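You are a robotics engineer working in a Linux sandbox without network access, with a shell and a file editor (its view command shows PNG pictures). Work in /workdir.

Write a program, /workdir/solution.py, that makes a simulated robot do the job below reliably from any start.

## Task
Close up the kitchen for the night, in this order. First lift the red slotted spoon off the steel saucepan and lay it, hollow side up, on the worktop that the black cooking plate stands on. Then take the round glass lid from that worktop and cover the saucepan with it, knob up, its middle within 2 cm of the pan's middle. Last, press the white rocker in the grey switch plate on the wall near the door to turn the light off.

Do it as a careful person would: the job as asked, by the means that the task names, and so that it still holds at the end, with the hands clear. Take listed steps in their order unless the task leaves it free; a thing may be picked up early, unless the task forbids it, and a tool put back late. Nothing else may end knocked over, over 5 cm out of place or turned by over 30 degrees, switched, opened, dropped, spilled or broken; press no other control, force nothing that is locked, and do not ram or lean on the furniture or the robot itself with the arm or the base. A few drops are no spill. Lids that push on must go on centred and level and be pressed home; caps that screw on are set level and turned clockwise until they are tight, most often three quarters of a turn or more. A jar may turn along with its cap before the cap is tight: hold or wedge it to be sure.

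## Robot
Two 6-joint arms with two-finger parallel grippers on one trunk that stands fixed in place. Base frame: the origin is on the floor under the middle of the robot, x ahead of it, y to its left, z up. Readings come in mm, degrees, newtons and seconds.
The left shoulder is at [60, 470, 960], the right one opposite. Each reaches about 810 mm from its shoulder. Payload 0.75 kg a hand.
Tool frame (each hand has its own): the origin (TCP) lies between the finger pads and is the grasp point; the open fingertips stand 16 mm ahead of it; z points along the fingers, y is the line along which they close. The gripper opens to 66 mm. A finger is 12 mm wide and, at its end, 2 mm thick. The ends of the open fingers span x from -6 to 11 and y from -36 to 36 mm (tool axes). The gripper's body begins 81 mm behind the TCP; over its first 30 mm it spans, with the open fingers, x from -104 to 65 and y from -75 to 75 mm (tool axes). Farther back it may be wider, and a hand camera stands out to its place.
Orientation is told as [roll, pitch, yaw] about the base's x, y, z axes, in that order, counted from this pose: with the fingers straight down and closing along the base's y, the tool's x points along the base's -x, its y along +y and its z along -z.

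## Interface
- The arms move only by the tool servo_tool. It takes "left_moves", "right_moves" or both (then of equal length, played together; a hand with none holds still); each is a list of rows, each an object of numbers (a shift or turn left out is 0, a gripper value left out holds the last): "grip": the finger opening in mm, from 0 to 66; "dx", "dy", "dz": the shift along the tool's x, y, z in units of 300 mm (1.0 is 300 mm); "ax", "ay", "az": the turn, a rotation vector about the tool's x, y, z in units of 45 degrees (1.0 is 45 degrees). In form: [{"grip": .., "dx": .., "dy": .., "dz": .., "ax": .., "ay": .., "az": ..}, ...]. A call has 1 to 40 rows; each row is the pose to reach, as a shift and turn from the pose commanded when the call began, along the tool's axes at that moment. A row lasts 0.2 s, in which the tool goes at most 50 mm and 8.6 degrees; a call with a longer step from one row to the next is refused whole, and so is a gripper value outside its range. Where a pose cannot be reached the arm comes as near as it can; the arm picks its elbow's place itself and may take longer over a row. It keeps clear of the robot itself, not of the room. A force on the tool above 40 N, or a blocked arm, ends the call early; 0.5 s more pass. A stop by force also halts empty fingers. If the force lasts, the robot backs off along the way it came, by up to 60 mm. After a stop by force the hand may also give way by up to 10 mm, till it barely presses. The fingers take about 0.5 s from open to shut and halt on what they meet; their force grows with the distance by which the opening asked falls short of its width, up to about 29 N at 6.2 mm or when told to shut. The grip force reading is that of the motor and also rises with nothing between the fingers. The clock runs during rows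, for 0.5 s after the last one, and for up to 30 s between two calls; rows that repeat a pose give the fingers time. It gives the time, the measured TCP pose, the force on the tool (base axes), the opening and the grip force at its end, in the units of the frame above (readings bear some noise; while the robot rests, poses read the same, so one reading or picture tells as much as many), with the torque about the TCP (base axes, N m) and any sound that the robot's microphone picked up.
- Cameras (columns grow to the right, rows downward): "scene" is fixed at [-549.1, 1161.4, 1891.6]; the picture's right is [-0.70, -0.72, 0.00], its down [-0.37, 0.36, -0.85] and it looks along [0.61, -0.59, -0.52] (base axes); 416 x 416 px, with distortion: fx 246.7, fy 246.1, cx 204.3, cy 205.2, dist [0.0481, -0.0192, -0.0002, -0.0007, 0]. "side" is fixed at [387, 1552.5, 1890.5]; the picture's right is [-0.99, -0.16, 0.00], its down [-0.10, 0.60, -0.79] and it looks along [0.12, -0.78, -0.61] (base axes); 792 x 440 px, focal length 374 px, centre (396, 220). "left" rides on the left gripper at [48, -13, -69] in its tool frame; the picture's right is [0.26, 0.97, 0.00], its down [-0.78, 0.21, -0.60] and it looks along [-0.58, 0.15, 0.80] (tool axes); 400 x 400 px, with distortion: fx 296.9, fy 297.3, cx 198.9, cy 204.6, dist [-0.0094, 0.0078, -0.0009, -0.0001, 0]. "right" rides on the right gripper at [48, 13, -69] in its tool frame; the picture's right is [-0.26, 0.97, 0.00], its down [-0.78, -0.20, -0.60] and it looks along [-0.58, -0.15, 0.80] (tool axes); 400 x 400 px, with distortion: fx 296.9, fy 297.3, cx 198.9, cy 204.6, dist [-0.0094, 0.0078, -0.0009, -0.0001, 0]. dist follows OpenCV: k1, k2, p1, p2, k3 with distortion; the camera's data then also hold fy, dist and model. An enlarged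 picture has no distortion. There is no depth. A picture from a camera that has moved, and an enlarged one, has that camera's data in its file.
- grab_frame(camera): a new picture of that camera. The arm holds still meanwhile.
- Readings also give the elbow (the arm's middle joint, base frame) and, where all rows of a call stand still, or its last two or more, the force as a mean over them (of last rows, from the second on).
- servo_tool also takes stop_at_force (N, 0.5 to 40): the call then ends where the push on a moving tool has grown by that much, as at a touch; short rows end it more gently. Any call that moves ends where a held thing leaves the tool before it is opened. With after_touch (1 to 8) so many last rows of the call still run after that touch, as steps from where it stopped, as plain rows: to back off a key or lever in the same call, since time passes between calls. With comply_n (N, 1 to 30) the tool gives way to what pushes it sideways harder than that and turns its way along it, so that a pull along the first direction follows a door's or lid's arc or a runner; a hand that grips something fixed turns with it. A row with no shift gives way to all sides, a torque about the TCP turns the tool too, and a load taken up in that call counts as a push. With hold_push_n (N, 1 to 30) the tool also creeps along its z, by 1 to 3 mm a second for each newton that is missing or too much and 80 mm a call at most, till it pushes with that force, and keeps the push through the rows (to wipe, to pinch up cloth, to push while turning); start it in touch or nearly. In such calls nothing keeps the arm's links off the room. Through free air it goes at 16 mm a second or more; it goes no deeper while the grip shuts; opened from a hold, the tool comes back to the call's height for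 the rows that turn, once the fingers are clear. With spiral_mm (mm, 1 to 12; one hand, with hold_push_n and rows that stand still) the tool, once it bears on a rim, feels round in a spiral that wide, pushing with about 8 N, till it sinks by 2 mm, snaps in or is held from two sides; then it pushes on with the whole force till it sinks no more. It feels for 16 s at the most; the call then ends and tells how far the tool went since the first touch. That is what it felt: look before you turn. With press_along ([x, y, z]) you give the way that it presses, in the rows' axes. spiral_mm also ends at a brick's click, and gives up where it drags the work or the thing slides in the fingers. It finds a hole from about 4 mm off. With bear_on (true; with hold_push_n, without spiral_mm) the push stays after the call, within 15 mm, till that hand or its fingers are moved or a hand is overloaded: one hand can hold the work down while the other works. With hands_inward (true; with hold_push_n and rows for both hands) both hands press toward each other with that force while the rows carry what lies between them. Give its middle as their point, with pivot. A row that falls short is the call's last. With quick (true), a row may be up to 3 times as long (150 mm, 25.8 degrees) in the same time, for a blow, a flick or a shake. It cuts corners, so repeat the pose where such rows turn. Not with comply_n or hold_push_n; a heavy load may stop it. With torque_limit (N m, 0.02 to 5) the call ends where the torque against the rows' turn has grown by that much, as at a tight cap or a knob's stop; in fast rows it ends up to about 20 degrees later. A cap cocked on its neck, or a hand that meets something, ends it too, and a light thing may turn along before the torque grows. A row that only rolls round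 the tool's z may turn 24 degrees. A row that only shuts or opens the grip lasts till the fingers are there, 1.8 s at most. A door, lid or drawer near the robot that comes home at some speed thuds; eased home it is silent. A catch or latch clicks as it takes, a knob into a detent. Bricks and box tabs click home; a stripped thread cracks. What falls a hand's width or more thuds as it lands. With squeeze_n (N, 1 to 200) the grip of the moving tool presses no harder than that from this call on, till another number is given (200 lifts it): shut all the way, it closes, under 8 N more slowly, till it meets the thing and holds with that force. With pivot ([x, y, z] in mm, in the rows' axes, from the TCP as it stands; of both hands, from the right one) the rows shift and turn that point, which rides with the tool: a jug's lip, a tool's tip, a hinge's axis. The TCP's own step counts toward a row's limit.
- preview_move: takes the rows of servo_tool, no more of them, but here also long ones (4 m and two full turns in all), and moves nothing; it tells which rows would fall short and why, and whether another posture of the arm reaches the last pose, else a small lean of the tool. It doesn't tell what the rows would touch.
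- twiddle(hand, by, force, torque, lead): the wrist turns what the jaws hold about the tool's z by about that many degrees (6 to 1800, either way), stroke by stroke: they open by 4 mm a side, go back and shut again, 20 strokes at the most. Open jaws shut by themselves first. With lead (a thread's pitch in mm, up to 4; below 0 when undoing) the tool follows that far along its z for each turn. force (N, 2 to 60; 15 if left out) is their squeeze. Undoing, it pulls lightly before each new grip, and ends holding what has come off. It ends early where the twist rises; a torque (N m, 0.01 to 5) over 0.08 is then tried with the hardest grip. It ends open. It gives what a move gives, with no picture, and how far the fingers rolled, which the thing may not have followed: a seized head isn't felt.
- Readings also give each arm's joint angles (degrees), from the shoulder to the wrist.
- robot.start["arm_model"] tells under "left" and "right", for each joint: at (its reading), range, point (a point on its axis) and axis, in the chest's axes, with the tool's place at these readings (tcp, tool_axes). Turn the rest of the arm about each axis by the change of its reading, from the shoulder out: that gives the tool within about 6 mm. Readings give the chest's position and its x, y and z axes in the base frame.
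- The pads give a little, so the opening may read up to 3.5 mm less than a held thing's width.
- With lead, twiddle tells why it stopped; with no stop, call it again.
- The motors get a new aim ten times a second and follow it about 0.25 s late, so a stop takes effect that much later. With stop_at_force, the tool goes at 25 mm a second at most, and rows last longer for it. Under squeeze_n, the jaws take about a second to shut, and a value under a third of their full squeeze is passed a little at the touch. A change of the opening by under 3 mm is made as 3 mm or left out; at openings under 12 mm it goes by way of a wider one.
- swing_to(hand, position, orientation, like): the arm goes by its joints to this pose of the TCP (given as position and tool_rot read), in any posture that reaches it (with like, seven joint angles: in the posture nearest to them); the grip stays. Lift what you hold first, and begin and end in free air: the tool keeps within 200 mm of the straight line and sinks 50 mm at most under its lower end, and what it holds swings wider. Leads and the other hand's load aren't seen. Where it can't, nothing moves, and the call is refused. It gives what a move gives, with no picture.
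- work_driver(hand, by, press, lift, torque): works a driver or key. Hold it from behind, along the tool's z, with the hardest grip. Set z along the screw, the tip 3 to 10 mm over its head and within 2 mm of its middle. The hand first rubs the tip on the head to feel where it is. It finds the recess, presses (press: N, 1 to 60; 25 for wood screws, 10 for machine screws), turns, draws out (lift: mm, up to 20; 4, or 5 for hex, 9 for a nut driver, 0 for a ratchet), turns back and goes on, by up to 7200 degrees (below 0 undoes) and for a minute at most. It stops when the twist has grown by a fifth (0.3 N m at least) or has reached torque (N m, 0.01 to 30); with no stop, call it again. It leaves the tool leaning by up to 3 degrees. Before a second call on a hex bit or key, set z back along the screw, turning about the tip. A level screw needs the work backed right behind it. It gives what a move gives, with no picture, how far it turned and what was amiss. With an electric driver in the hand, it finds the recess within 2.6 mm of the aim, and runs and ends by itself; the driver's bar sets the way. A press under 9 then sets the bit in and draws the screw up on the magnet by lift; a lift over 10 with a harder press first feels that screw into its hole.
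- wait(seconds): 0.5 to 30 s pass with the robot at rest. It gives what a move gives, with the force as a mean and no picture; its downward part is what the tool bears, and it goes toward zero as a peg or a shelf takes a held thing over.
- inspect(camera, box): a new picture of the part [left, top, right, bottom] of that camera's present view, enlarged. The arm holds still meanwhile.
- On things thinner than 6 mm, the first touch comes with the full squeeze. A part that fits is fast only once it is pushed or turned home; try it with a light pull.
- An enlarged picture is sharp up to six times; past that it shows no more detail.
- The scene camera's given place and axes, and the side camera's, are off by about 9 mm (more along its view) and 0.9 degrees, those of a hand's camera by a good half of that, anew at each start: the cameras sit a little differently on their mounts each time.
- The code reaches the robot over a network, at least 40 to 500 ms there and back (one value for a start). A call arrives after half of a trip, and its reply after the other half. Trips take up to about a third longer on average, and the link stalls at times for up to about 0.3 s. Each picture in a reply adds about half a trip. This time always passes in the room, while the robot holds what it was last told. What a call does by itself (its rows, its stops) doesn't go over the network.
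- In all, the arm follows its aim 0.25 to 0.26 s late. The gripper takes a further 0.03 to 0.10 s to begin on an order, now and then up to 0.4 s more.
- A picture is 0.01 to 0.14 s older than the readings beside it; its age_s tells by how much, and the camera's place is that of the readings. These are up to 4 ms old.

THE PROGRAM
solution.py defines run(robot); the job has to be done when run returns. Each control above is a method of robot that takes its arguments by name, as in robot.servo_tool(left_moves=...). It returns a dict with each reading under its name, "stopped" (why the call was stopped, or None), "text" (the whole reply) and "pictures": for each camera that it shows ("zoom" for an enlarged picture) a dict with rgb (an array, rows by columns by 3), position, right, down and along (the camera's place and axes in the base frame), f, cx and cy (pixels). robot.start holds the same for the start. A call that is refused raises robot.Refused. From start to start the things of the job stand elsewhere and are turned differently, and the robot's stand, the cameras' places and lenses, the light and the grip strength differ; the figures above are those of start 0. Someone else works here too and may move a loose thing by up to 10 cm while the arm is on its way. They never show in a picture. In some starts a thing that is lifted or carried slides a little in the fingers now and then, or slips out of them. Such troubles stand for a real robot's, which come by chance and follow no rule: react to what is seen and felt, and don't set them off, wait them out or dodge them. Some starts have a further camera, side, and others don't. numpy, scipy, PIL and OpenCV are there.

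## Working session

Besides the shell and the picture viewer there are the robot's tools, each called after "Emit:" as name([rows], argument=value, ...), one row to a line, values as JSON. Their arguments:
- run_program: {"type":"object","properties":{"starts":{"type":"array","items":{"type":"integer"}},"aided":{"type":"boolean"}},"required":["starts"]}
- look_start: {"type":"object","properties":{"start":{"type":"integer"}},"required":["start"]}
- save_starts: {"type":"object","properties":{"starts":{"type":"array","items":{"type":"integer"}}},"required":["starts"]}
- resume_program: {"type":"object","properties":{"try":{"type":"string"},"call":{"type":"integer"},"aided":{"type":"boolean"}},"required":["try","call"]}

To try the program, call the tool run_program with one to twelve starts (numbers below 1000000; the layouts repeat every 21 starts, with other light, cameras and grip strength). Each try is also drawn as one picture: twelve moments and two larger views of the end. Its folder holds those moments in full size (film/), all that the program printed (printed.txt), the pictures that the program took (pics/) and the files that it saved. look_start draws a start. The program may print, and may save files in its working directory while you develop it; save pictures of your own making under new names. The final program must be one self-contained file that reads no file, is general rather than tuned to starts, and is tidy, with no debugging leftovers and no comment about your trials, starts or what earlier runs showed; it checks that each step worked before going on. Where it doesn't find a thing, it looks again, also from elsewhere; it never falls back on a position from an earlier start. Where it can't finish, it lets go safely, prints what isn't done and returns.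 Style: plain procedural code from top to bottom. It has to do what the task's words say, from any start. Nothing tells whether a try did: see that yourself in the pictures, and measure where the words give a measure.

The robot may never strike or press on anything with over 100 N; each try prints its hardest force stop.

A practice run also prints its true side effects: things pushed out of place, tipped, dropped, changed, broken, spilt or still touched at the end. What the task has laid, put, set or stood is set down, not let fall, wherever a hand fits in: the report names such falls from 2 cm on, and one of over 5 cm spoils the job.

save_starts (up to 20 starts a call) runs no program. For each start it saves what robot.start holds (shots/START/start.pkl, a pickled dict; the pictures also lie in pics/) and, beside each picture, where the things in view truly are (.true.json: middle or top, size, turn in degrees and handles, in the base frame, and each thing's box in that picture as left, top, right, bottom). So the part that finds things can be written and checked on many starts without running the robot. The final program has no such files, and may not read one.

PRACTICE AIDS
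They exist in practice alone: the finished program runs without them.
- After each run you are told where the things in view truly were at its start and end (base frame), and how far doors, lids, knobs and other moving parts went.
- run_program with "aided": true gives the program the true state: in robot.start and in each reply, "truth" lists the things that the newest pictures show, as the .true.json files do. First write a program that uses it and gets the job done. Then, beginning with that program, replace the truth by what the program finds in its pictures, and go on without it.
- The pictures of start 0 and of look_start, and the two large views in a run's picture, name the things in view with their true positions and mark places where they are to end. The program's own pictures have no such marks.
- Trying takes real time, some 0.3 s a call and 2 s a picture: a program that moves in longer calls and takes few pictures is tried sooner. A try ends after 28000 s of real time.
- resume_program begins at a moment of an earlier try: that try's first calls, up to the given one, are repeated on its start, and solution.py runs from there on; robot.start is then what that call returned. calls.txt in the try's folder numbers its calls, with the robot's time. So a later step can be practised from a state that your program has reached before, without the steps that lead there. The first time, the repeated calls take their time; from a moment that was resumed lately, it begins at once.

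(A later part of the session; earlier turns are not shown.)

```bash
cd /workdir; ls; cat build.sh; wc -l src/*.py dev/tail.py; cat src/00_head.py src/10_arm.py
```

```text
build.sh
dev
pics
runs
shots
solution.py
src
start0
#!/bin/bash
cd /workdir; cat src/*.py > /tmp/sol.py
if [ "$1" = final ]; then cp /tmp/sol.py solution.py; else cat /tmp/sol.py dev/tail.py $1 > solution.py; fi
python3 -c "import ast;ast.parse(open('/workdir/solution.py').read())" && wc -l /tmp/sol.py
   81 src/00_head.py
  157 src/10_arm.py
   42 src/20_shapes.py
  245 src/30_see.py
  120 src/40_find.py
  183 src/50_plan.py
  218 src/60_task.py
   80 src/70_switch.py
   55 dev/tail.py
 1181 total
"""Closes the kitchen for the night: spoon off the pan, lid on the pan, light off.

The left arm surveys the worktop with its hand camera, fits its own joint offsets to what it sees,
and moves the spoon and the lid. The right arm finds the wall switch and presses it.
Units are mm and degrees. A pose is a pair (position, rotation matrix).
"""
import math

import cv2
import numpy as np
from scipy.optimize import least_squares

UP = np.array([0.0, 0.0, 1.0])
DOWN = np.diag([-1.0, 1.0, -1.0])
WORKTOP = 910.0
PLATE_TOP = WORKTOP + 65
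# Height of each thing's origin at rest: the pan's rim, the lid's band, the spoon's shaft on the pan.
REST = {'pan': PLATE_TOP + 89, 'lid': WORKTOP + 9, 'spoon': PLATE_TOP + 98}
LID_SEAT = 6.0
KNOB = np.array([0.0, 0.0, 43.0])


# ---------------------------------------------------------------- geometry

def turn(axis, deg):
    i, j = [(1, 2), (2, 0), (0, 1)]['xyz'.index(axis)]
    R = np.eye(3)
    R[i, i] = R[j, j] = math.cos(math.radians(deg))
    R[j, i] = math.sin(math.radians(deg))
    R[i, j] = -R[j, i]
    return R


def spin(vector):
    return cv2.Rodrigues(np.radians(np.array(vector, float)))[0]


def turn_between(A, B):
    return np.degrees(cv2.Rodrigues(A.T @ B)[0][:, 0])


def unit(deg):
    return turn('z', deg)[:, 0]


def heading(vector):
    return math.degrees(math.atan2(vector[1], vector[0]))


def slant(R):
    return math.degrees(math.acos(np.clip(R[2, 2], -1, 1)))


def wrap(deg):
    return (deg + 180.0) % 360.0 - 180.0


def norm(vector):
    return np.linalg.norm(vector, axis=-1)


def within(pose, other):
    """The pose `other` in the frame of `pose`."""
    return pose[1].T @ (other[0] - pose[0]), pose[1].T @ other[1]


def shifted(pose, by):
    return pose[0] + by[:3], pose[1] @ spin(by[3:])


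def hand_for(pose, held):
    """The hand's pose that brings a thing, held so in the tool frame, to `pose`."""
    R = pose[1] @ held[1].T
    return pose[0] - R @ held[0], R


def tool_frame(azimuth, tilt, roll=0):
    """Fingers leaning from straight down by `tilt` toward `azimuth`."""
    return turn('z', azimuth) @ turn('y', -tilt) @ DOWN @ turn('z', roll)


# ---------------------------------------------------------------- arm kinematics and motion

HAND = np.array([[0.0, 0, 1], [0, 1, 0], [-1, 0, 0]])
# How far the joints trail their aim after a move down, after a move up, and just after a stop.
LAG = [[0.2, 1.7, 0, 0.8, 0.2, 0.5, 0.2], [-0.2, 0.3, 0, -0.1, -0.2, -0.3, -0.2], [0] * 7]


def make_arm(robot, side):
    start = robot.start
    model = start['arm_model'][side]
    points, at = np.array(model['point']), model['at']
    upper, fore = points[3] - points[1], points[5] - points[3]
    arm = dict(robot=robot, side=side, sign=model['axis'][0][2], range=np.array(model['range']),
               shoulder=points[1] + start['chest position'],
               upper=norm(upper), fore=norm(fore), hand=norm(model['tcp'] - points[5]),
               lean=math.degrees(math.atan2(upper[0], upper[2])) - at[1],
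               bend=math.degrees(math.atan2(-fore[2], fore[0])) - at[1] - at[3],
               off=np.zeros(7), mount=np.zeros(6), lag=np.array(LAG), way=np.full(7, 2), load=None)
    note(arm, start)
    arm['aim'] = arm['q'].copy()
    roll, pitch, yaw = start[side + '_tool_rot']
    hand = np.array(start[side + '_position']), turn('z', yaw) @ turn('y', pitch) @ turn('x', roll) @ DOWN
    picture = start['pictures'][side]
    arm['eye'], arm['axes'] = within(hand, (np.array(picture['position']), axes_of(picture)))
    return arm


def note(arm, reply):
    arm['q'] = np.array(reply[arm['side'] + '_joint angles'], float)
    arm['width'] = reply[arm['side'] + '_gripper_width']


def fk(arm, q):
    """The tool's position and rotation, the elbow and the wrist."""
    base = turn('z', arm['sign'] * q[0])
    elbow = arm['shoulder'] + arm['upper'] * (base @ turn('y', q[1] + arm['lean']))[:, 2]
    fore = base @ turn('y', q[1] + q[3] + arm['bend'])
    wrist = elbow + arm['fore'] * fore[:, 0]
    R = fore @ turn('x', arm['sign'] * q[4]) @ turn('y', q[5]) @ turn('x', arm['sign'] * q[6]) @ HAND
    return wrist + arm['hand'] * R[:, 2], R, elbow, wrist


def ik(arm, p, R, margin=1.5):
    """All elbow-up postures that reach a pose with this margin to the joints' limits."""
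    wrist = p - arm['hand'] * R[:, 2] - arm['shoulder']
    a, b, d, found = arm['upper'], arm['fore'], norm(wrist), []
    if not 60 < d < a + b - 1:
        return found
    for back in (0, 1):
        azimuth = wrap(heading(wrist) + 180 * back)
        out = norm(wrist[:2]) * (1 - 2 * back)
        lean = math.atan2(out, wrist[2]) - math.acos((a * a + d * d - b * b) / (2 * a * d))
        dip = math.degrees(math.atan2(a * math.cos(lean) - wrist[2], out - a * math.sin(lean)))
        M = (turn('z', azimuth) @ turn('y', dip)).T @ R @ HAND.T
        raised = math.degrees(lean) - arm['lean']
        for f in (1, -1):
            q = np.array([arm['sign'] * azimuth, raised, 0, wrap(dip - arm['bend'] - raised),
                          arm['sign'] * heading([-f * M[2, 0], f * M[1, 0]]),
                          f * math.degrees(math.acos(np.clip(M[0, 0], -1, 1))),
                          arm['sign'] * heading([f * M[0, 2], f * M[0, 1]])])
            read = q - arm['off']
            if np.delete((read >= arm['range'][:, 0] + margin) & (read <= arm['range'][:, 1] - margin), 2).all():
                found.append(q)
    return found


def joints(arm):
    return arm['q'] + arm['off']


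def pose_of(arm):
    return fk(arm, joints(arm))[:2]


def nearest(arm, p, R, like, most=360):
    found = [q for q in ik(arm, p, R) if abs(q - like).max() < most]
    return min(found, key=lambda q: abs(q - like).max(), default=None)


def blend(arm, a, b, step=25.0):
    """Postures evenly between two."""
    count = math.ceil(max(1, norm(fk(arm, b)[0] - fk(arm, a)[0]) / step, abs(b - a).max() * 4 / step))
    return [a + (b - a) * (k + 1) / count for k in range(count)]


def line(arm, q, p, R=None, step=10.0):
    """Postures that take the tool straight to a pose, or None."""
    start, A = fk(arm, q)[:2]
    twist = np.zeros(3) if R is None else turn_between(A, R)
    count = math.ceil(max(1, norm(p - start) / step, norm(twist) * 5 / step))
    path = []
    for share in np.arange(1, count + 1) / count:
        q = nearest(arm, start + (p - start) * share, A @ spin(twist * share), q, 30)
        if q is None:
            return None
        path.append(q)
    return path


def send(arm, aims, **options):
    """Plays joint aims as rows of servo_tool. Tells why the arm stopped early, if it did."""
    fine = []
    for last, aim in zip([arm['aim']] + aims, aims):
        for count in range(1, 200):
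            part = [last + (aim - last) * k / count for k in range(count + 1)]
            ends = [fk(arm, q) for q in part]
            if all(norm(b[0] - a[0]) < 44 and norm(turn_between(a[1], b[1])) < 7.5 for a, b in zip(ends, ends[1:])):
                break
        fine += part[1:]
    while fine:
        rows, batch, fine = [], fine[:40], fine[40:]
        for aim in batch:
            shift, R = within(fk(arm, arm['aim']), fk(arm, aim))
            values = np.r_[shift / 300, turn_between(np.eye(3), R) / 45]
            rows.append(dict(zip(('dx', 'dy', 'dz', 'ax', 'ay', 'az'), values.tolist())))
        reply = arm['robot'].servo_tool(**{arm['side'] + '_moves': rows}, **options)
        note(arm, reply)
        arm['aim'] = batch[-1]
        if reply['stopped']:
            arm['aim'], arm['way'] = arm['q'].copy(), np.full(7, 2)
            return reply['stopped']
    return None


def follow(arm, path, learn=True, **options):
    """Moves through postures, aiming ahead by the lag that each joint has shown."""
    last, turned, lag, aims = arm['q'], arm['q'], arm['q'] - arm['aim'], []
    for q in path:
        q = q - arm['off']
        way = np.where(q - last > 0.1, 1, np.where(q - last < -0.1, 0, arm['way']))
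        turned = np.where(way != arm['way'], last, turned)
        lag = np.where(way != arm['way'], arm['lag'][way, range(7)], lag)
        last = np.where(abs(q - last) > 0.1, q, last)
        arm['way'] = way
        aims.append(q - np.clip(lag, -5, 5))
    stopped = send(arm, aims, **options)
    if learn and not stopped:
        for j in np.flatnonzero(abs(arm['q'] - turned) > 1.0):
            arm['lag'][arm['way'][j], j] = arm['q'][j] - arm['aim'][j]
    return stopped


def go(arm, path, close=2.0):
    """Follows a path through free air and corrects its end."""
    stopped = follow(arm, path)
    for _ in range(2):
        if stopped or norm(pose_of(arm)[0] - fk(arm, path[-1])[0]) < close:
            break
        stopped = follow(arm, path[-1:])
    return stopped


def grip(arm, width):
    rows = [{'grip': float(width)}] * 4
    note(arm, arm['robot'].servo_tool(**{arm['side'] + '_moves': rows}))
```

```bash
cd /workdir; cat src/20_shapes.py src/30_see.py
```

```text
# ---------------------------------------------------------------- shapes

def ring(radius, z, stretch=1.0, x=0.0, slope=0.0, count=64):
    a = np.linspace(0, 2 * np.pi, count, endpoint=False)
    along = stretch * radius * np.cos(a)
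    return np.c_[x + along, radius * np.sin(a), z + slope * along]


def rod(*sections):
    """A bar along x, from oval sections (x, z, half width, half height)."""
    a = np.linspace(0, 2 * np.pi, 12, endpoint=False)
    return np.vstack([np.c_[np.full(12, x), b * np.cos(a), z + c * np.sin(a)] for x, z, b, c in sections])


def block(xs, ys, zs):
    return np.stack(np.meshgrid(xs, ys, zs, indexing='ij'), -1).reshape(-1, 3).astype(float)


def finger(width, side, back):
    """One finger in the tool frame, from its tip to z = back."""
    k = 16.7 - back
    corners = [(5, 0, 16.7), (5, 1.8, 16.7), (5 + 0.31 * k, 0.077 * k, back), (5 + 0.21 * k, 1.8 + 0.414 * k, back)]
    return np.array([[s * x, side * (width / 2 + 0.4 + y), z] for s in (1, -1) for x, y, z in corners])


# A shape is a list of convex parts: its points, the channel that shows its outline, and whether
# that channel rises (1) or falls (-1) outward, or may do either (0).
BOWL = np.r_[ring(33, 7.1, 1.45, 111.7, 0.12, 32), ring(17, -2, 1.45, 111.7, 0.12, 16)] @ turn('x', -9).T
SHAPES = {
    'pan': [(ring(88.4, 0), 'grey', 0), (ring(83, -5.5), 'grey', 0)],
    'handle': [(rod((110, -8, 10, 3), (170, -8, 11.4, 3)), 'grey', 0),
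               (rod((170, -8, 11.4, 3), (250, 1, 13, 3)), 'grey', 0)],
    'lid': [(np.r_[ring(18.8, 38), ring(19.9, 43.9), ring(18.2, 46), ring(11, 48.5)], 'grey', 1),
            (np.r_[ring(88.7, -3), ring(89.9, 0.3)], 'grey', 0),
            (ring(79.2, 0), 'grey', 0)],
    'spoon': [(rod((-43, -0.6, 4.7, 3.9), (59, 2, 4.1, 3.9)), 'red', -1),
              (BOWL, 'red', -1),
              (rod((-163, -4.3, 7.5, 5), (-152, -4.3, 12, 7), (-134, -4.3, 13, 9), (-43.4, -1.1, 8.3, 6.2)), 'grey', 0)],
    'rocker': [(block([-22, 22], [-28.3, 28.3], [0]), 'grey', -1)],
}


# ---------------------------------------------------------------- fitting shapes to pictures

def axes_of(picture):
    U, _, V = np.linalg.svd(np.array([picture['right'], picture['down'], picture['along']], float).T)
    return U @ V


def look(arm):
    """A picture of the hand's camera without distortion, with its edge maps and the arm's joints."""
    picture = arm['robot'].grab_frame(camera=arm['side'])['pictures'][arm['side']]
    K = np.array([[picture['f'], 0, picture['cx']], [0, picture.get('fy', picture['f']), picture['cy']], [0, 0, 1.0]])
    size = picture['rgb'].shape[1::-1]
    maps = cv2.initUndistortRectifyMap(K, np.array(picture.get('dist', np.zeros(5)), float), None, K, size, cv2.CV_32FC1)
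    rgb = cv2.remap(picture['rgb'].astype(np.float32), *maps, cv2.INTER_LINEAR, borderMode=cv2.BORDER_REPLICATE)
    rgb = cv2.GaussianBlur(rgb, (0, 0), 0.7)
    red = (rgb[..., 0] - rgb[..., 1]) / (rgb[..., 0] + rgb[..., 1] + 40)
    R = axes_of(picture) @ arm['axes'].T
    q = nearest(arm, picture['position'] - R @ arm['eye'], R, arm['q'], 3)
    view = dict(arm=arm, q=arm['q'] if q is None else q, width=arm['width'], K=K, size=size, rgb=rgb,
                grey=np.log(rgb.mean(2) + 25), red=2 * (red - np.median(red)), hidden=np.zeros(red.shape, bool))
    for name in ('grey', 'red'):
        soft = cv2.GaussianBlur(view[name], (0, 0), 1.3)
        slope = np.dstack(np.gradient(soft)[::-1])
        view[name + ' slope'] = slope / np.sqrt((slope ** 2).sum(2, keepdims=True) + 0.02 ** 2)
    return view


def without_fingers(view):
    masks = [cover(view, eye_of(view['arm']), finger(view['width'], side, -58), 4) for side in (1, -1)]
    return dict(view, hidden=view['hidden'] | masks[0] | masks[1])


def eye_of(arm):
    """The camera's place and axes in the tool frame."""
    return arm['eye'] + arm['mount'][:3], spin(arm['mount'][3:]) @ arm['axes']


def camera_of(view):
    p, R = fk(view['arm'], view['q'] + view['arm']['off'])[:2]
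    eye, axes = eye_of(view['arm'])
    return p + R @ eye, R @ axes


def project(view, camera, points):
    d = (points - camera[0]) @ camera[1]
    depth = np.maximum(d[..., 2:], 1.0)
    return d[..., :2] / depth * np.diag(view['K'])[:2] + view['K'][:2, 2], d[..., 2]


def sample(image, uv):
    uv = np.clip(uv, -9, 9999).astype(np.float32)
    return cv2.remap(image, uv[..., 0], uv[..., 1], cv2.INTER_LINEAR, borderMode=cv2.BORDER_REPLICATE)


def pixel(view, uv):
    """Row and column indices of places in a picture, and which of them are in plain sight."""
    inside = ((uv > 4) & (uv < np.array(view['size']) - 5)).all(-1)
    at = np.where(inside[..., None], uv + 0.5, 0).astype(int)
    at = at[..., 1], at[..., 0]
    return at, inside & ~view['hidden'][at]


def hull_of(view, camera, cloud):
    uv, depth = project(view, camera, cloud)
    front = np.flatnonzero(depth > 6)
    if len(front) < 3:
        return front[:0], uv[:0], depth[:0]
    order = front[cv2.convexHull(uv[front].astype(np.float32), returnPoints=False)[:, 0]]
    return order, uv[order], depth[order]


def cover(view, camera, cloud, grow=0):
    mask = np.zeros(view['grey'].shape, np.uint8)
    uv = hull_of(view, camera, cloud)[1]
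    if len(uv):
        cv2.fillConvexPoly(mask, np.round(uv).astype(np.int32), 1)
    return cv2.dilate(mask, np.ones((2 * grow + 1,) * 2, np.uint8)) > 0


def outline(view, camera, cloud, gap=5.0):
    """Points on the silhouette of a convex part, their pixels and the outward normals there."""
    order, uv, depth = hull_of(view, camera, cloud)
    if len(order) < 3:
        return np.zeros((0, 3)), np.zeros((0, 2)), np.zeros((0, 2))
    side = np.roll(uv, -1, 0) - uv
    length = norm(side) + 1e-9
    ends = np.cumsum(length)
    count = int(np.clip(ends[-1] / gap, 8, 1500))
    at = (np.arange(count) + 0.5) * ends[-1] / count
    k = np.searchsorted(ends, at)
    nxt = (k + 1) % len(order)
    t = (at - ends[k] + length[k]) / length[k]
    pixels = uv[k] + side[k] * t[:, None]
    t = t * depth[k] / (t * depth[k] + (1 - t) * depth[nxt])
    points = cloud[order[k]] + (cloud[order[nxt]] - cloud[order[k]]) * t[:, None]
    return points, pixels, side[k][:, ::-1] * [1, -1] / length[k][:, None]


def find_edges(image, uv, normals, reach, sign):
    """For each point the best edge along its normal: the distance to it, and its strength."""
    t = np.arange(-reach - 1.5, reach + 1.6, 0.5)
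    spots = uv[:, None] + t[None, :, None] * normals[:, None]
    aside = (normals[:, ::-1] * [1, -1])[:, None]
    profile = sum(sample(image, spots + k * aside) for k in (-1.5, 0, 1.5)) / 3
    slope = (profile[:, 4:] - profile[:, :-4]) / 2
    slope = slope * sign if sign else abs(slope)
    a, b, c = slope[:, :-2], slope[:, 1:-1], slope[:, 2:]
    t = t[3:-3]
    worth = np.where((b >= a) & (b > c) & (b > 0), np.sqrt(abs(b)) * np.exp(-0.5 * (t / reach) ** 2), 0)
    pick = (np.arange(len(uv)), worth.argmax(1))
    a, b, c = a[pick], b[pick], c[pick]
    shift = t[pick[1]] + 0.25 * np.clip((a - c) / np.minimum(a - 2 * b + c, -1e-9), -1, 1)
    return shift, np.where(worth[pick] > 0, b, 0)


def match(view, camera, shape, reach):
    """Pairs the outline of a shape with edges: model points, their edges' planes and which were found."""
    points, planes, found, parts = [np.zeros((0, 3))], [np.zeros((0, 3))], [np.zeros(0, bool)], [np.zeros(0, int)]
    for number, (cloud, channel, sign) in enumerate(shape):
        spots, uv, normals = outline(view, camera, cloud)
        seen = pixel(view, uv)[1]
        if not seen.any():
            continue
        spots, uv, normals = spots[seen], uv[seen], normals[seen]
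        depth = project(view, camera, spots)[1]
        slack = np.maximum(1, 200 / depth)
        shift, strength = find_edges(view[channel], uv, normals, reach * min(np.median(slack), 3), sign)
        lines = np.c_[normals, -(normals * uv).sum(1) - shift]
        points.append(spots)
        planes.append(lines @ view['K'] / (depth * slack)[:, None])
        found.append(strength > 0.015)
        parts.append(np.full(len(spots), number))
    return [np.concatenate(each) for each in (points, planes, found, parts)]


def track(view, camera, shape, start, prior, spread, reaches=(5, 4, 3, 2.5, 2, 2)):
    """Pulls a pose onto the picture's edges, held to `prior` by `spread` (mm and degrees)."""
    by = np.r_[start[0] - prior[0], turn_between(prior[1], start[1])]
    hold = 1 / np.array(spread, float) ** 2
    for reach in reaches:
        points, planes, found, parts = match(view, within(shifted(prior, by), camera), shape, reach)
        pull = planes @ camera[1].T
        for _ in range(3):
            pose = shifted(prior, by)
            miss = ((points @ pose[1].T + pose[0] - camera[0]) * pull).sum(1)
            weight = found / (1 + (miss * 3 / reach) ** 2) / 2
            J = np.c_[pull, np.radians(np.cross(points, pull @ pose[1]))]
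            by = by - np.linalg.solve(J.T @ (J * weight[:, None]) + np.diag(hold), J.T @ (weight * miss) + hold * by)
    good = found & (abs(miss) < 1.0)
    shares = np.bincount(parts, good, len(shape)) / (np.bincount(parts, minlength=len(shape)) + 3.0)
    return dict(pose=shifted(prior, by), shares=shares, count=good.sum(), points=points[good], planes=planes[good])


def rate(view, camera, shape, places, R):
    """How well the edges of a picture fit a shape at each of many places, up to 1."""
    origins = ((places - camera[0]) @ camera[1]).astype(np.float32)[:, None]
    focal, middle = np.diag(view['K'])[:2].astype(np.float32), view['K'][:2, 2].astype(np.float32)
    total, weight = np.zeros(len(places)), 12.0
    for cloud, channel, sign in shape:
        points, uv, normals = outline(view, within((places.mean(0), R), camera), cloud, 3)
        keep = np.flatnonzero((abs(uv - middle) < middle + 30).all(1))
        keep = keep[np.linspace(0, len(keep) - 1, min(len(keep), 24)).astype(int)]
        d = origins + (points[keep] @ R.T @ camera[1]).astype(np.float32)
        at, seen = pixel(view, d[..., :2] / np.maximum(d[..., 2:], 1) * focal + middle)
        slope = view[channel + ' slope'][at]
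        across = (slope * normals[keep].astype(np.float32)).sum(-1)
        fit = sign * across * abs(across) if sign else 2 * across ** 2 - (slope ** 2).sum(-1)
        total += (fit * seen).sum(1)
        weight = weight + 0.8 * seen.sum(1)
    return total / weight


def best_fit(view, camera, shape, places, turns, spread, about=np.zeros(3)):
    """The best of the poses that put the shape's point `about` at one of the places, refined."""
    if not len(places):
        return None
    scores = np.array([rate(view, camera, shape, places - R @ about, R) for R in turns])
    best = None
    for _ in range(3):
        i, j = np.unravel_index(scores.argmax(), scores.shape)
        start = places[j] - turns[i] @ about, turns[i]
        fit = track(view, camera, shape, start, start, spread)
        fit['score'] = rate(view, camera, shape, fit['pose'][0][None], fit['pose'][1])[0]
        if best is None or fit['score'] > best['score']:
            best = fit
        scores[:, norm(places - places[j]) < 14] = -1
    return best


def under_pixels(view, camera, mask, normal, levels):
    """Where the rays through a mask's pixels meet the planes at these levels along `normal`."""
    rows, columns = np.nonzero(mask[::3, ::3])
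    rays = np.c_[3 * columns, 3 * rows, np.ones(len(rows))] @ np.linalg.inv(view['K']).T @ camera[1].T
    depth = (np.array(levels, float)[:, None] - camera[0] @ normal) / (rays @ normal + 1e-9)
    return (camera[0] + rays * depth[..., None])[(depth > 60) & (depth < 900)]


def fit_mount(arm, views):
    """Finds the camera's true place on the hand from the dark fingers in its pictures."""
    view = dict(views[0], grey=np.max([each['grey'] for each in views], 0))
    camera = arm['eye'], arm['axes']
    shape = [(finger(view['width'], side, -22), 'grey', 1) for side in (1, -1)]
    points, _, normals = map(np.vstack, zip(*[outline(view, camera, part[0]) for part in shape]))
    shifts = block(*[np.arange(-12, 13, 1.5)] * 3)
    uv = project(view, camera, points + shifts[:, None])[0]
    soft = cv2.GaussianBlur(view['grey'], (0, 0), 2)
    start = shifts[(sample(soft, uv + 4 * normals) - sample(soft, uv - 4 * normals)).mean(1).argmax()], np.eye(3)
    fit = track(view, camera, shape, start, start, [3, 3, 3, 0.01, 0.01, 0.01], (4, 3, 2, 1.5, 1))
    arm['mount'] = arm['seat'] = np.r_[-fit['pose'][0], 0, 0, 0]


def sighting(view, fit):
    """Boils a fit down to six linear conditions on the thing's pose in the camera's frame."""
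    p, R = within(camera_of(view), fit['pose'])
    planes, points = fit['planes'], fit['points']
    Q, U = np.linalg.qr(np.c_[planes, np.radians(np.cross(points @ R.T + p, planes))])
    terms = (planes[:, :, None] * np.c_[points, np.ones(len(points))][:, None]).reshape(-1, 12)
    play = U * [1, 1, 1, 0.25, 0.25, 0.25]
    return view, np.linalg.solve(np.linalg.cholesky(2 * np.eye(6) + play @ play.T), Q.T @ terms)


def calibrate(arm, things):
    """Fits the joints' offsets, the camera's mount and the things' poses to all sightings."""
    free = [0, 1, 3, 4, 5, 6]
    spread = np.concatenate([[2, 2, 2, 3, 3, 3, 2, 1, 1.5, 0.5, 0.5, 0.5]] + [thing['spread'] for thing in things])

    def misfit(x, lenience):
        by = (x * spread).reshape(-1, 6)
        arm['off'][free], arm['mount'] = by[0], arm['seat'] + by[1]
        out = [x]
        for thing, change in zip(things, by[2:]):
            thing['pose'] = shifted(thing['prior'], change)
            for view, rows in thing['sightings']:
                p, R = within(camera_of(view), thing['pose'])
                miss = rows @ np.c_[R, p].ravel()
                size = miss @ miss / lenience + 1e-9
                out.append(miss * np.sqrt(np.log1p(size) / size))
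        return np.concatenate(out)

    x = np.zeros(len(spread))
    for lenience in (1000, 60, 10):
        x = least_squares(misfit, x, args=(lenience,), method='lm', ftol=1e-3, max_nfev=12 * len(x)).x
    misfit(x, 10)
```

```bash
cd /workdir; cat src/40_find.py src/50_plan.py
```

```text
# ---------------------------------------------------------------- finding the things

def plain_view(view, name):
    """The view without the fingers, a held lid's dark and steel parts, or a spoon in the way."""
    view = without_fingers(view)
    arm = view['arm']
    if name != 'spoon':
        view['hidden'] |= cv2.dilate(view['red'], np.ones((5, 5))) > 0.4
    if name == 'pan' and arm['load'] and arm['load'][0] == 'lid':
        camera = within(arm['load'][1], eye_of(arm))
        view['hidden'] |= cover(view, camera, np.r_[ring(12, 18), ring(21, 40), ring(19, 48)], 3)
        view['hidden'] |= (cover(view, camera, np.r_[ring(91, 1), ring(91, -3), ring(81, -9)], 3)
                           & ~(cover(view, camera, ring(76, 2)) & cover(view, camera, ring(76, -9))))
    return view


def trusted(fit, score=0.4, count=30):
    return fit is not None and fit['score'] > score and fit['count'] >= count


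def find_anywhere(view, name, heights):
    """Searches a whole picture for a thing at any of these heights."""
    view, camera = plain_view(view, name), camera_of(view)
    turns, about, seeds, spread = [np.eye(3)], np.zeros(3), ~view['hidden'], [30, 30, 20, 5, 5, 0.01]
    if name == 'lid':
        about, seeds = KNOB, seeds & (view['grey'] < np.median(view['grey']))
    if name == 'spoon':
        about, seeds = BOWL[:32].mean(0), cv2.GaussianBlur(view['red'], (0, 0), 5) > 0.35
        turns, spread = [turn('z', yaw) for yaw in range(0, 360, 4)], [30, 30, 20, 10, 5, 10]
    places = under_pixels(view, camera, seeds, UP, np.array(heights) + about[2])
    fit = best_fit(view, camera, SHAPES[name], places, turns, spread, about)
    return fit if trusted(fit, 0.47, 45) and fit['score'] * fit['count'] > 32 else None


def find_near(view, name, pose, span, spread=(8, 8, 3, 1, 1)):
    """Searches a picture for a thing within `span` of a pose."""
    view, camera = plain_view(view, name), camera_of(view)
    step = max(1.0, span / 12, norm(pose[0] - camera[0]) / 150)
    across = np.arange(-(span // step), span // step + 1) * step
    places = pose[0] + block(across, across, np.array([-0.4, 0, 0.4]) * span)
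    turns, spread = [pose[1]], np.r_[spread, 0.01]
    if name == 'spoon':
        turns, spread[3:] = [turn('z', yaw) @ pose[1] for yaw in range(-6, 7, 2)], (8, spread[4] + 1, 5)
    return best_fit(view, camera, SHAPES[name], places, turns, spread)


def find_held(view, name, held):
    """The pose of a held thing in the tool frame, or None where the picture doesn't tell."""
    across = np.arange(-8, 8.1, 1.0)
    pinch = -held[0] @ held[1]
    turns = [turn('y', swing) @ held[1] for swing in np.arange(-24, 24.1, 1.5)]
    spread = [4, 2, 4, 15, 5, 3] if name == 'spoon' else [4, 2, 4, 5, 5, 0.01]
    fit = best_fit(without_fingers(view), eye_of(view['arm']), SHAPES[name], block(across, [0], across), turns, spread, pinch)
    return fit['pose'] if trusted(fit, 0.3) else None


def with_handle(views, world):
    """The pan's pose, turned so that its x runs along its handle."""
    turns, scores = [turn('z', yaw) for yaw in np.arange(0, 360, 1.5)], 0
    for view in views:
        view, camera = without_fingers(view), camera_of(view)
        for cloud, _, _ in SHAPES['spoon']:
            view['hidden'] |= cover(view, within(world['spoon'], camera), cloud, 4)
        places = world['pan'][0] + block([-1, 1], [-1, 1], [0])
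        scores = scores + np.array([max(rate(view, camera, SHAPES['handle'], places, R).max(), 0) for R in turns])
    return world['pan'][0], turns[np.argmax(scores)]


CELL = 4.0
CELLS = block(np.arange(150, 1000, CELL), np.arange(100, 1300, CELL), [WORKTOP]).reshape(213, 300, 3)


def map_worktop(views, world):
    """Maps, for each cell of the worktop, the distance to the cooking plate and to anything but bare top."""
    votes = np.zeros((4,) + CELLS.shape[:2])
    for view in views:
        view, camera = without_fingers(view), camera_of(view)
        view['hidden'] |= cover(view, within(world['pan'], camera), np.r_[ring(90, 0), ring(86, -89)], 2)
        for name, frame in (('spoon', 'spoon'), ('handle', 'pan')):
            for cloud, _, _ in SHAPES[name]:
                view['hidden'] |= cover(view, within(world[frame], camera), cloud, 4)
        at, seen = pixel(view, project(view, camera, CELLS)[0])
        rgb = cv2.GaussianBlur(view['rgb'], (0, 0), 1.5) + 10
        shade = rgb / np.median(rgb[view['grey'] > np.percentile(view['grey'], 65)], 0)
        dark = shade.mean(2) < 0.42
        tinted = np.ptp(shade, axis=2) > 0.25 * shade.mean(2)
        edged = cv2.dilate(norm(view['grey slope']), np.ones((3, 3))) > 0.62
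        votes += np.array([seen, dark[at] & ~tinted[at], (dark | tinted | edged)[at], edged[at]]) * seen
    count = np.maximum(votes[0], 1)
    off_lid = norm(CELLS[..., :2] - world['lid'][0][:2]) > 100
    near_pan = norm(CELLS[..., :2] - world['pan'][0][:2]) < 330
    plate = ((votes[1] / count > 0.5) | (votes[0] == 0)) & off_lid & near_pan
    plate = cv2.morphologyEx(plate.astype(np.uint8), cv2.MORPH_OPEN, np.ones((5, 5))) > 0
    front = front_edge(votes[3] / count, votes[0] > 0, world)
    bare = (votes[2] / count < 0.5) & (votes[0] > 0) & (front > 0)
    world['plate'], world['bare'] = (CELL * cv2.distanceTransform(mask.astype(np.uint8), cv2.DIST_L2, 5)
                                     for mask in (~plate | (front < 0), bare))


def front_edge(edged, seen, world):
    """How far each cell lies behind the worktop's front edge, the last long line before the lid."""
    x, y = CELLS[..., 0], CELLS[..., 1]
    beside = seen & (abs(y - world['lid'][0][1] + 120) < 260)
    lines = []
    for skew in np.radians(np.arange(-7, 7.1, 0.5)):
        behind = x + skew * (y - world['lid'][0][1])
        row = (behind[beside] // CELL).astype(int)
        share = np.bincount(row, edged[beside]) / (np.bincount(row) + 15)
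        lines += [(share[k], (k + 0.5) * CELL, skew) for k in range(min(len(share), int(world['lid'][0][0] - 80) // 4))]
    best = max(lines)[0]
    last = max(at for share, at, _ in lines if share > 0.7 * best)
    _, at, skew = max(each for each in lines if last - 20 < each[1] <= last)
    return x + skew * (y - world['lid'][0][1]) - at - CELL


def on_map(field, points):
    at = np.clip(np.round((points[..., :2] - CELLS[0, 0, :2]) / CELL).astype(int), 0, np.array(field.shape) - 1)
    return field[at[..., 0], at[..., 1]]


# ---------------------------------------------------------------- planning

# Things as balls (x, y, z, radius) in their own frames; the hand's include a margin.
BODY = [(35, 0, -100, 42), (48, -13, -75, 28), (-78, 0, -100, 40), (-85, 0, -135, 42), (0, 50, -100, 40),
        (0, -50, -100, 40), (0, 0, -150, 50), (0, 0, -200, 55)]
FINGER = [(2, 11, 6), (4, -5, 11), (9, -25, 18), (14, -52, 27)]
BALLS = {'spoon': np.array([(x, 0, -3, 13) for x in range(-150, 70, 30)]
                           + [(x, y, 6, 16) for x, y in ((85, 0), (112, 18), (112, -18), (145, 0))], float),
         'lid': np.c_[ring(82, -1, count=20), np.full(20, 8.0)]}


def posts_of(world, target):
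    """What stands about, as upright prisms: the ends of a stroke, a ring radius, half a width, the top."""
    pan, lid, spoon = world['pan'], world['lid'], world['spoon']
    posts = [(pan, 0, 0, 86, 3, 0), (pan, 0, 0, 0, 86, -84), (pan, 95, 245, 0, 14, 8)]
    if target != 'lid':
        posts += [(lid, 0, 0, 0, 90, 5), (lid, 0, 0, 0, 50, 22), (lid, 0, 0, 0, 20, 49)]
    if target != 'spoon':
        posts += [(spoon, -150, 70, 0, 13, 8), (spoon, 95, 128, 0, 33, 19)]
    return np.array([[*(p + a * R[:, 0])[:2], *((b - a) * R[:2, 0]), around, half, p[2] + max(a * R[2, 0], b * R[2, 0]) + top]
                     for (p, R), a, b, around, half, top in posts])


def clearance(arm, world, posts, path, width, load=None):
    """The least room that the forearm, the hand and its load have on a path."""
    tool = np.array(BODY + [(0, side * (width / 2 + y), z, r) for y, z, r in FINGER for side in (1, -1)], float)
    if load:
        name, (p, R) = load
        tool = np.r_[tool, np.c_[p + BALLS[name][:, :3] @ R.T, BALLS[name][:, 3] + 20]]
    balls = []
    for q in path:
        p, R, elbow, wrist = fk(arm, q)
        balls += [np.c_[p + tool[:, :3] @ R.T, tool[:, 3]], np.c_[np.linspace(elbow, wrist, 5), np.full(5, 45)]]
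    balls = np.vstack(balls)
    offset = balls[:, None, :2] - posts[:, :2]
    along = np.clip((offset * posts[:, 2:4]).sum(2) / (norm(posts[:, 2:4]) ** 2 + 1e-9), 0, 1)
    aside = abs(norm(offset - along[..., None] * posts[:, 2:4]) - posts[:, 4]) - posts[:, 5]
    aside = np.c_[aside, on_map(world['plate'], balls)]
    above = balls[:, 2:3] - np.r_[posts[:, 6], PLATE_TOP + 3]
    room = (np.hypot(np.maximum(aside, 0), np.maximum(above, 0)).min(1) - balls[:, 3])
    return min(room.min(), (balls[:, 2] - balls[:, 3] - WORKTOP)[balls[:, 3] > 20].min())


def inward(arm, p):
    return -unit(heading(p - arm['shoulder']))


def way_out(arm, q, direction, length):
    """Postures that leave straight in a direction, then bend toward the shoulder as far as the reach needs."""
    p = fk(arm, q)[0]
    first = line(arm, q, p + 13 * direction, step=5)
    for pull in (0, 0.4, 0.8, 1.5) if first else ():
        rest = line(arm, first[-1], p + length * direction + pull * (length - 13) * inward(arm, p))
        if rest and strain(rest[-1]) < np.inf:
            return first + rest
    return None


def strain(q):
    """How awkward a posture of the left arm is."""
    if abs(q[0]) > 100 or q[3] < 25 or abs(q[4]) > 115 or q[5] < 14:
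        return np.inf
    return 0.02 * abs(q[4]) + 0.2 * max(0, abs(q[6]) - 150) + 0.15 * max(0, 30 - q[5]) + 0.25 * max(0, 40 - q[3])


def choose(arm, world, target, options, width):
    """The cheapest of the options (cost, hand pose) that the open hand can reach, lift from and back out of."""
    posts, best, least = posts_of(world, target), None, np.inf
    for cost, (p, R) in sorted(options, key=lambda option: option[0]):
        if cost >= least:
            break
        for q in ik(arm, p, R, 5):
            total = cost + strain(q) + 0.1 * max(0, abs(q[6] - arm['q'][6]) - 250)
            if total >= least or clearance(arm, world, posts, [q], width) < 0:
                continue
            up, back = way_out(arm, q, UP, 40), way_out(arm, q, -R[:, 2], 55)
            room = clearance(arm, world, posts, (up + back)[::2], width) if up and back else -1
            total += 0.2 * max(0, 15 - room)
            if room >= 0 and total < least:
                best, least = dict(q=q, pose=(p, R), up=up, back=back), total
    return best


def raised(arm, q, height):
    """A posture with the same tool rotation at least this high, drawn in as far as the reach needs."""
    p, R = fk(arm, q)[:2]
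    for pull in range(0, 300, 15):
        above = nearest(arm, np.r_[p[:2], max(p[2], height)] + pull * inward(arm, p), R, q, 75)
        if above is not None and above[3] > 30 and above[5] > 10:
            return above
    return q


def travel(arm, world, goal, close=np.inf):
    """Moves to a posture by the lowest route that is clear. Tells why the arm stopped early, if it did."""
    start, load = joints(arm), arm['load']
    posts = posts_of(world, load[0] if load else None)
    need = min(25, clearance(arm, world, posts, [start, goal], arm['width'], load) - 2)
    routes = [[]]
    for height in (1060, 1120, 1180, 1240, 1300):
        first, last = raised(arm, start, height), raised(arm, goal, height)
        routes += [[first], [last], [first, last]]
    best, most = None, -np.inf
    for stops in routes:
        path = [q for a, b in zip([start] + stops, stops + [goal]) for q in blend(arm, a, b, 20 if load else 30)]
        room = clearance(arm, world, posts, path, arm['width'], load)
        if room > most:
            best, most = path, room
        if room >= need:
            break
    return go(arm, best, close)


def viewpoint(arm, target, distance, roll, tilts, aside=0):
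    """A posture from which the camera has the target above the fingers in its picture, or None."""
    ray = arm['axes'] @ [0, -0.22, 1]
    for tilt in tilts:
        R = tool_frame(heading(target - arm['shoulder']) + aside, tilt, roll)
        p = target - R @ (arm['eye'] + distance * ray)
        for q in ik(arm, p, R, 4):
            if strain(q) < np.inf and q[3] > 35 and p[2] > REST['pan'] + 110:
                return q
    return None


def grasps(arm, world, name):
    """Options (cost, hand pose) for taking a thing: the spoon by its shaft, the lid by its knob."""
    p, R = world[name]
    options = []
    if name == 'spoon':
        level = turn('z', heading(R[:, 0])) @ turn('y', -math.degrees(math.asin(R[2, 0])))
        for along, tilt, side in block([-24, 0, 25], range(-50, 51, 10), range(-36, 37, 6)):
            for flip in (0, 180):
                T = level @ turn('z', flip) @ turn('x', side) @ turn('y', -tilt) @ DOWN
                cost = 0.08 * (along + 24) + 0.05 * abs(tilt) + 0.25 * abs(side) + flip / 45
                options.append((cost, (p + (along + abs(tilt) / 4) * R[:, 0] - 7 * T[:, 2], T)))
        return options
    for tilt in range(20, 66, 5):
        seated = world['pan'][0] + LID_SEAT * UP + KNOB
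        if choose(arm, world, name, knob_grasps(arm, seated, tilt - 4), 66):
            options += [(cost + 0.15 * tilt, hand) for cost, hand in knob_grasps(arm, p + R @ KNOB, tilt)]
    return options


def knob_grasps(arm, knob, tilt):
    frames = {aside: tool_frame(heading(knob - arm['shoulder']) + aside, tilt) for aside in range(-45, 46, 15)}
    return [(0.05 * abs(aside), (knob - 2 * T[:, 2], T)) for aside, T in frames.items()]


def spoon_places(arm, world):
    """Options (cost, hand pose) for laying the held spoon, hollow side up, on bare worktop."""
    held = arm['load'][1]
    tips = np.r_[finger(26, 1, -20), finger(26, -1, -20)]
    spots = CELLS[::3, ::3][world['bare'][::3, ::3] > 20]
    options = []
    for yaw in range(0, 360, 8):
        R = turn('z', yaw)
        balls = spots[:, None] + BALLS['spoon'][:, :3] @ R.T
        room = np.minimum(on_map(world['bare'], balls), norm(balls[..., :2] - world['lid'][0][:2]) - 90)
        room = (room - BALLS['spoon'][:, 3]).min(1)
        swing = abs(wrap(yaw - heading((pose_of(arm)[1] @ held[1])[:, 0])))
        costs = 0.25 * np.maximum(55 - room, 0) + 0.01 * norm(spots - world['pan'][0]) + 0.02 * swing
        for dip in (0, 12, -12, 25, -25):
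            p, T = hand_for((np.zeros(3), R @ turn('y', dip)), held)
            p[2] = max(2 - (tips @ T.T)[:, 2].min(), 10 - 7 * T[2, 2])
            reach = norm(spots + p - arm['hand'] * T[:, 2] - arm['shoulder']) < arm['upper'] + arm['fore'] - 5
            options += [(costs[k] + 0.7 * abs(dip), (spots[k] + p, T)) for k in np.flatnonzero(reach & (room > 8))]
    return options


def lid_places(arm, world, above):
    """Options (cost, hand pose) for holding the lid level this far above its seat on the pan."""
    held, seat = arm['load'][1], world['pan'][0] + (LID_SEAT + above) * UP
    radial = heading(seat - arm['shoulder'])
    facing = heading(held[1][2])
    options = []
    for aside in range(-45, 46, 5):
        for dip in (0, -3, -6, -10):
            R = turn('z', radial + aside) @ turn('y', dip) @ turn('z', -facing)
            options.append((0.05 * abs(aside) + 2 * abs(dip), hand_for((seat, R), held)))
    return options
```

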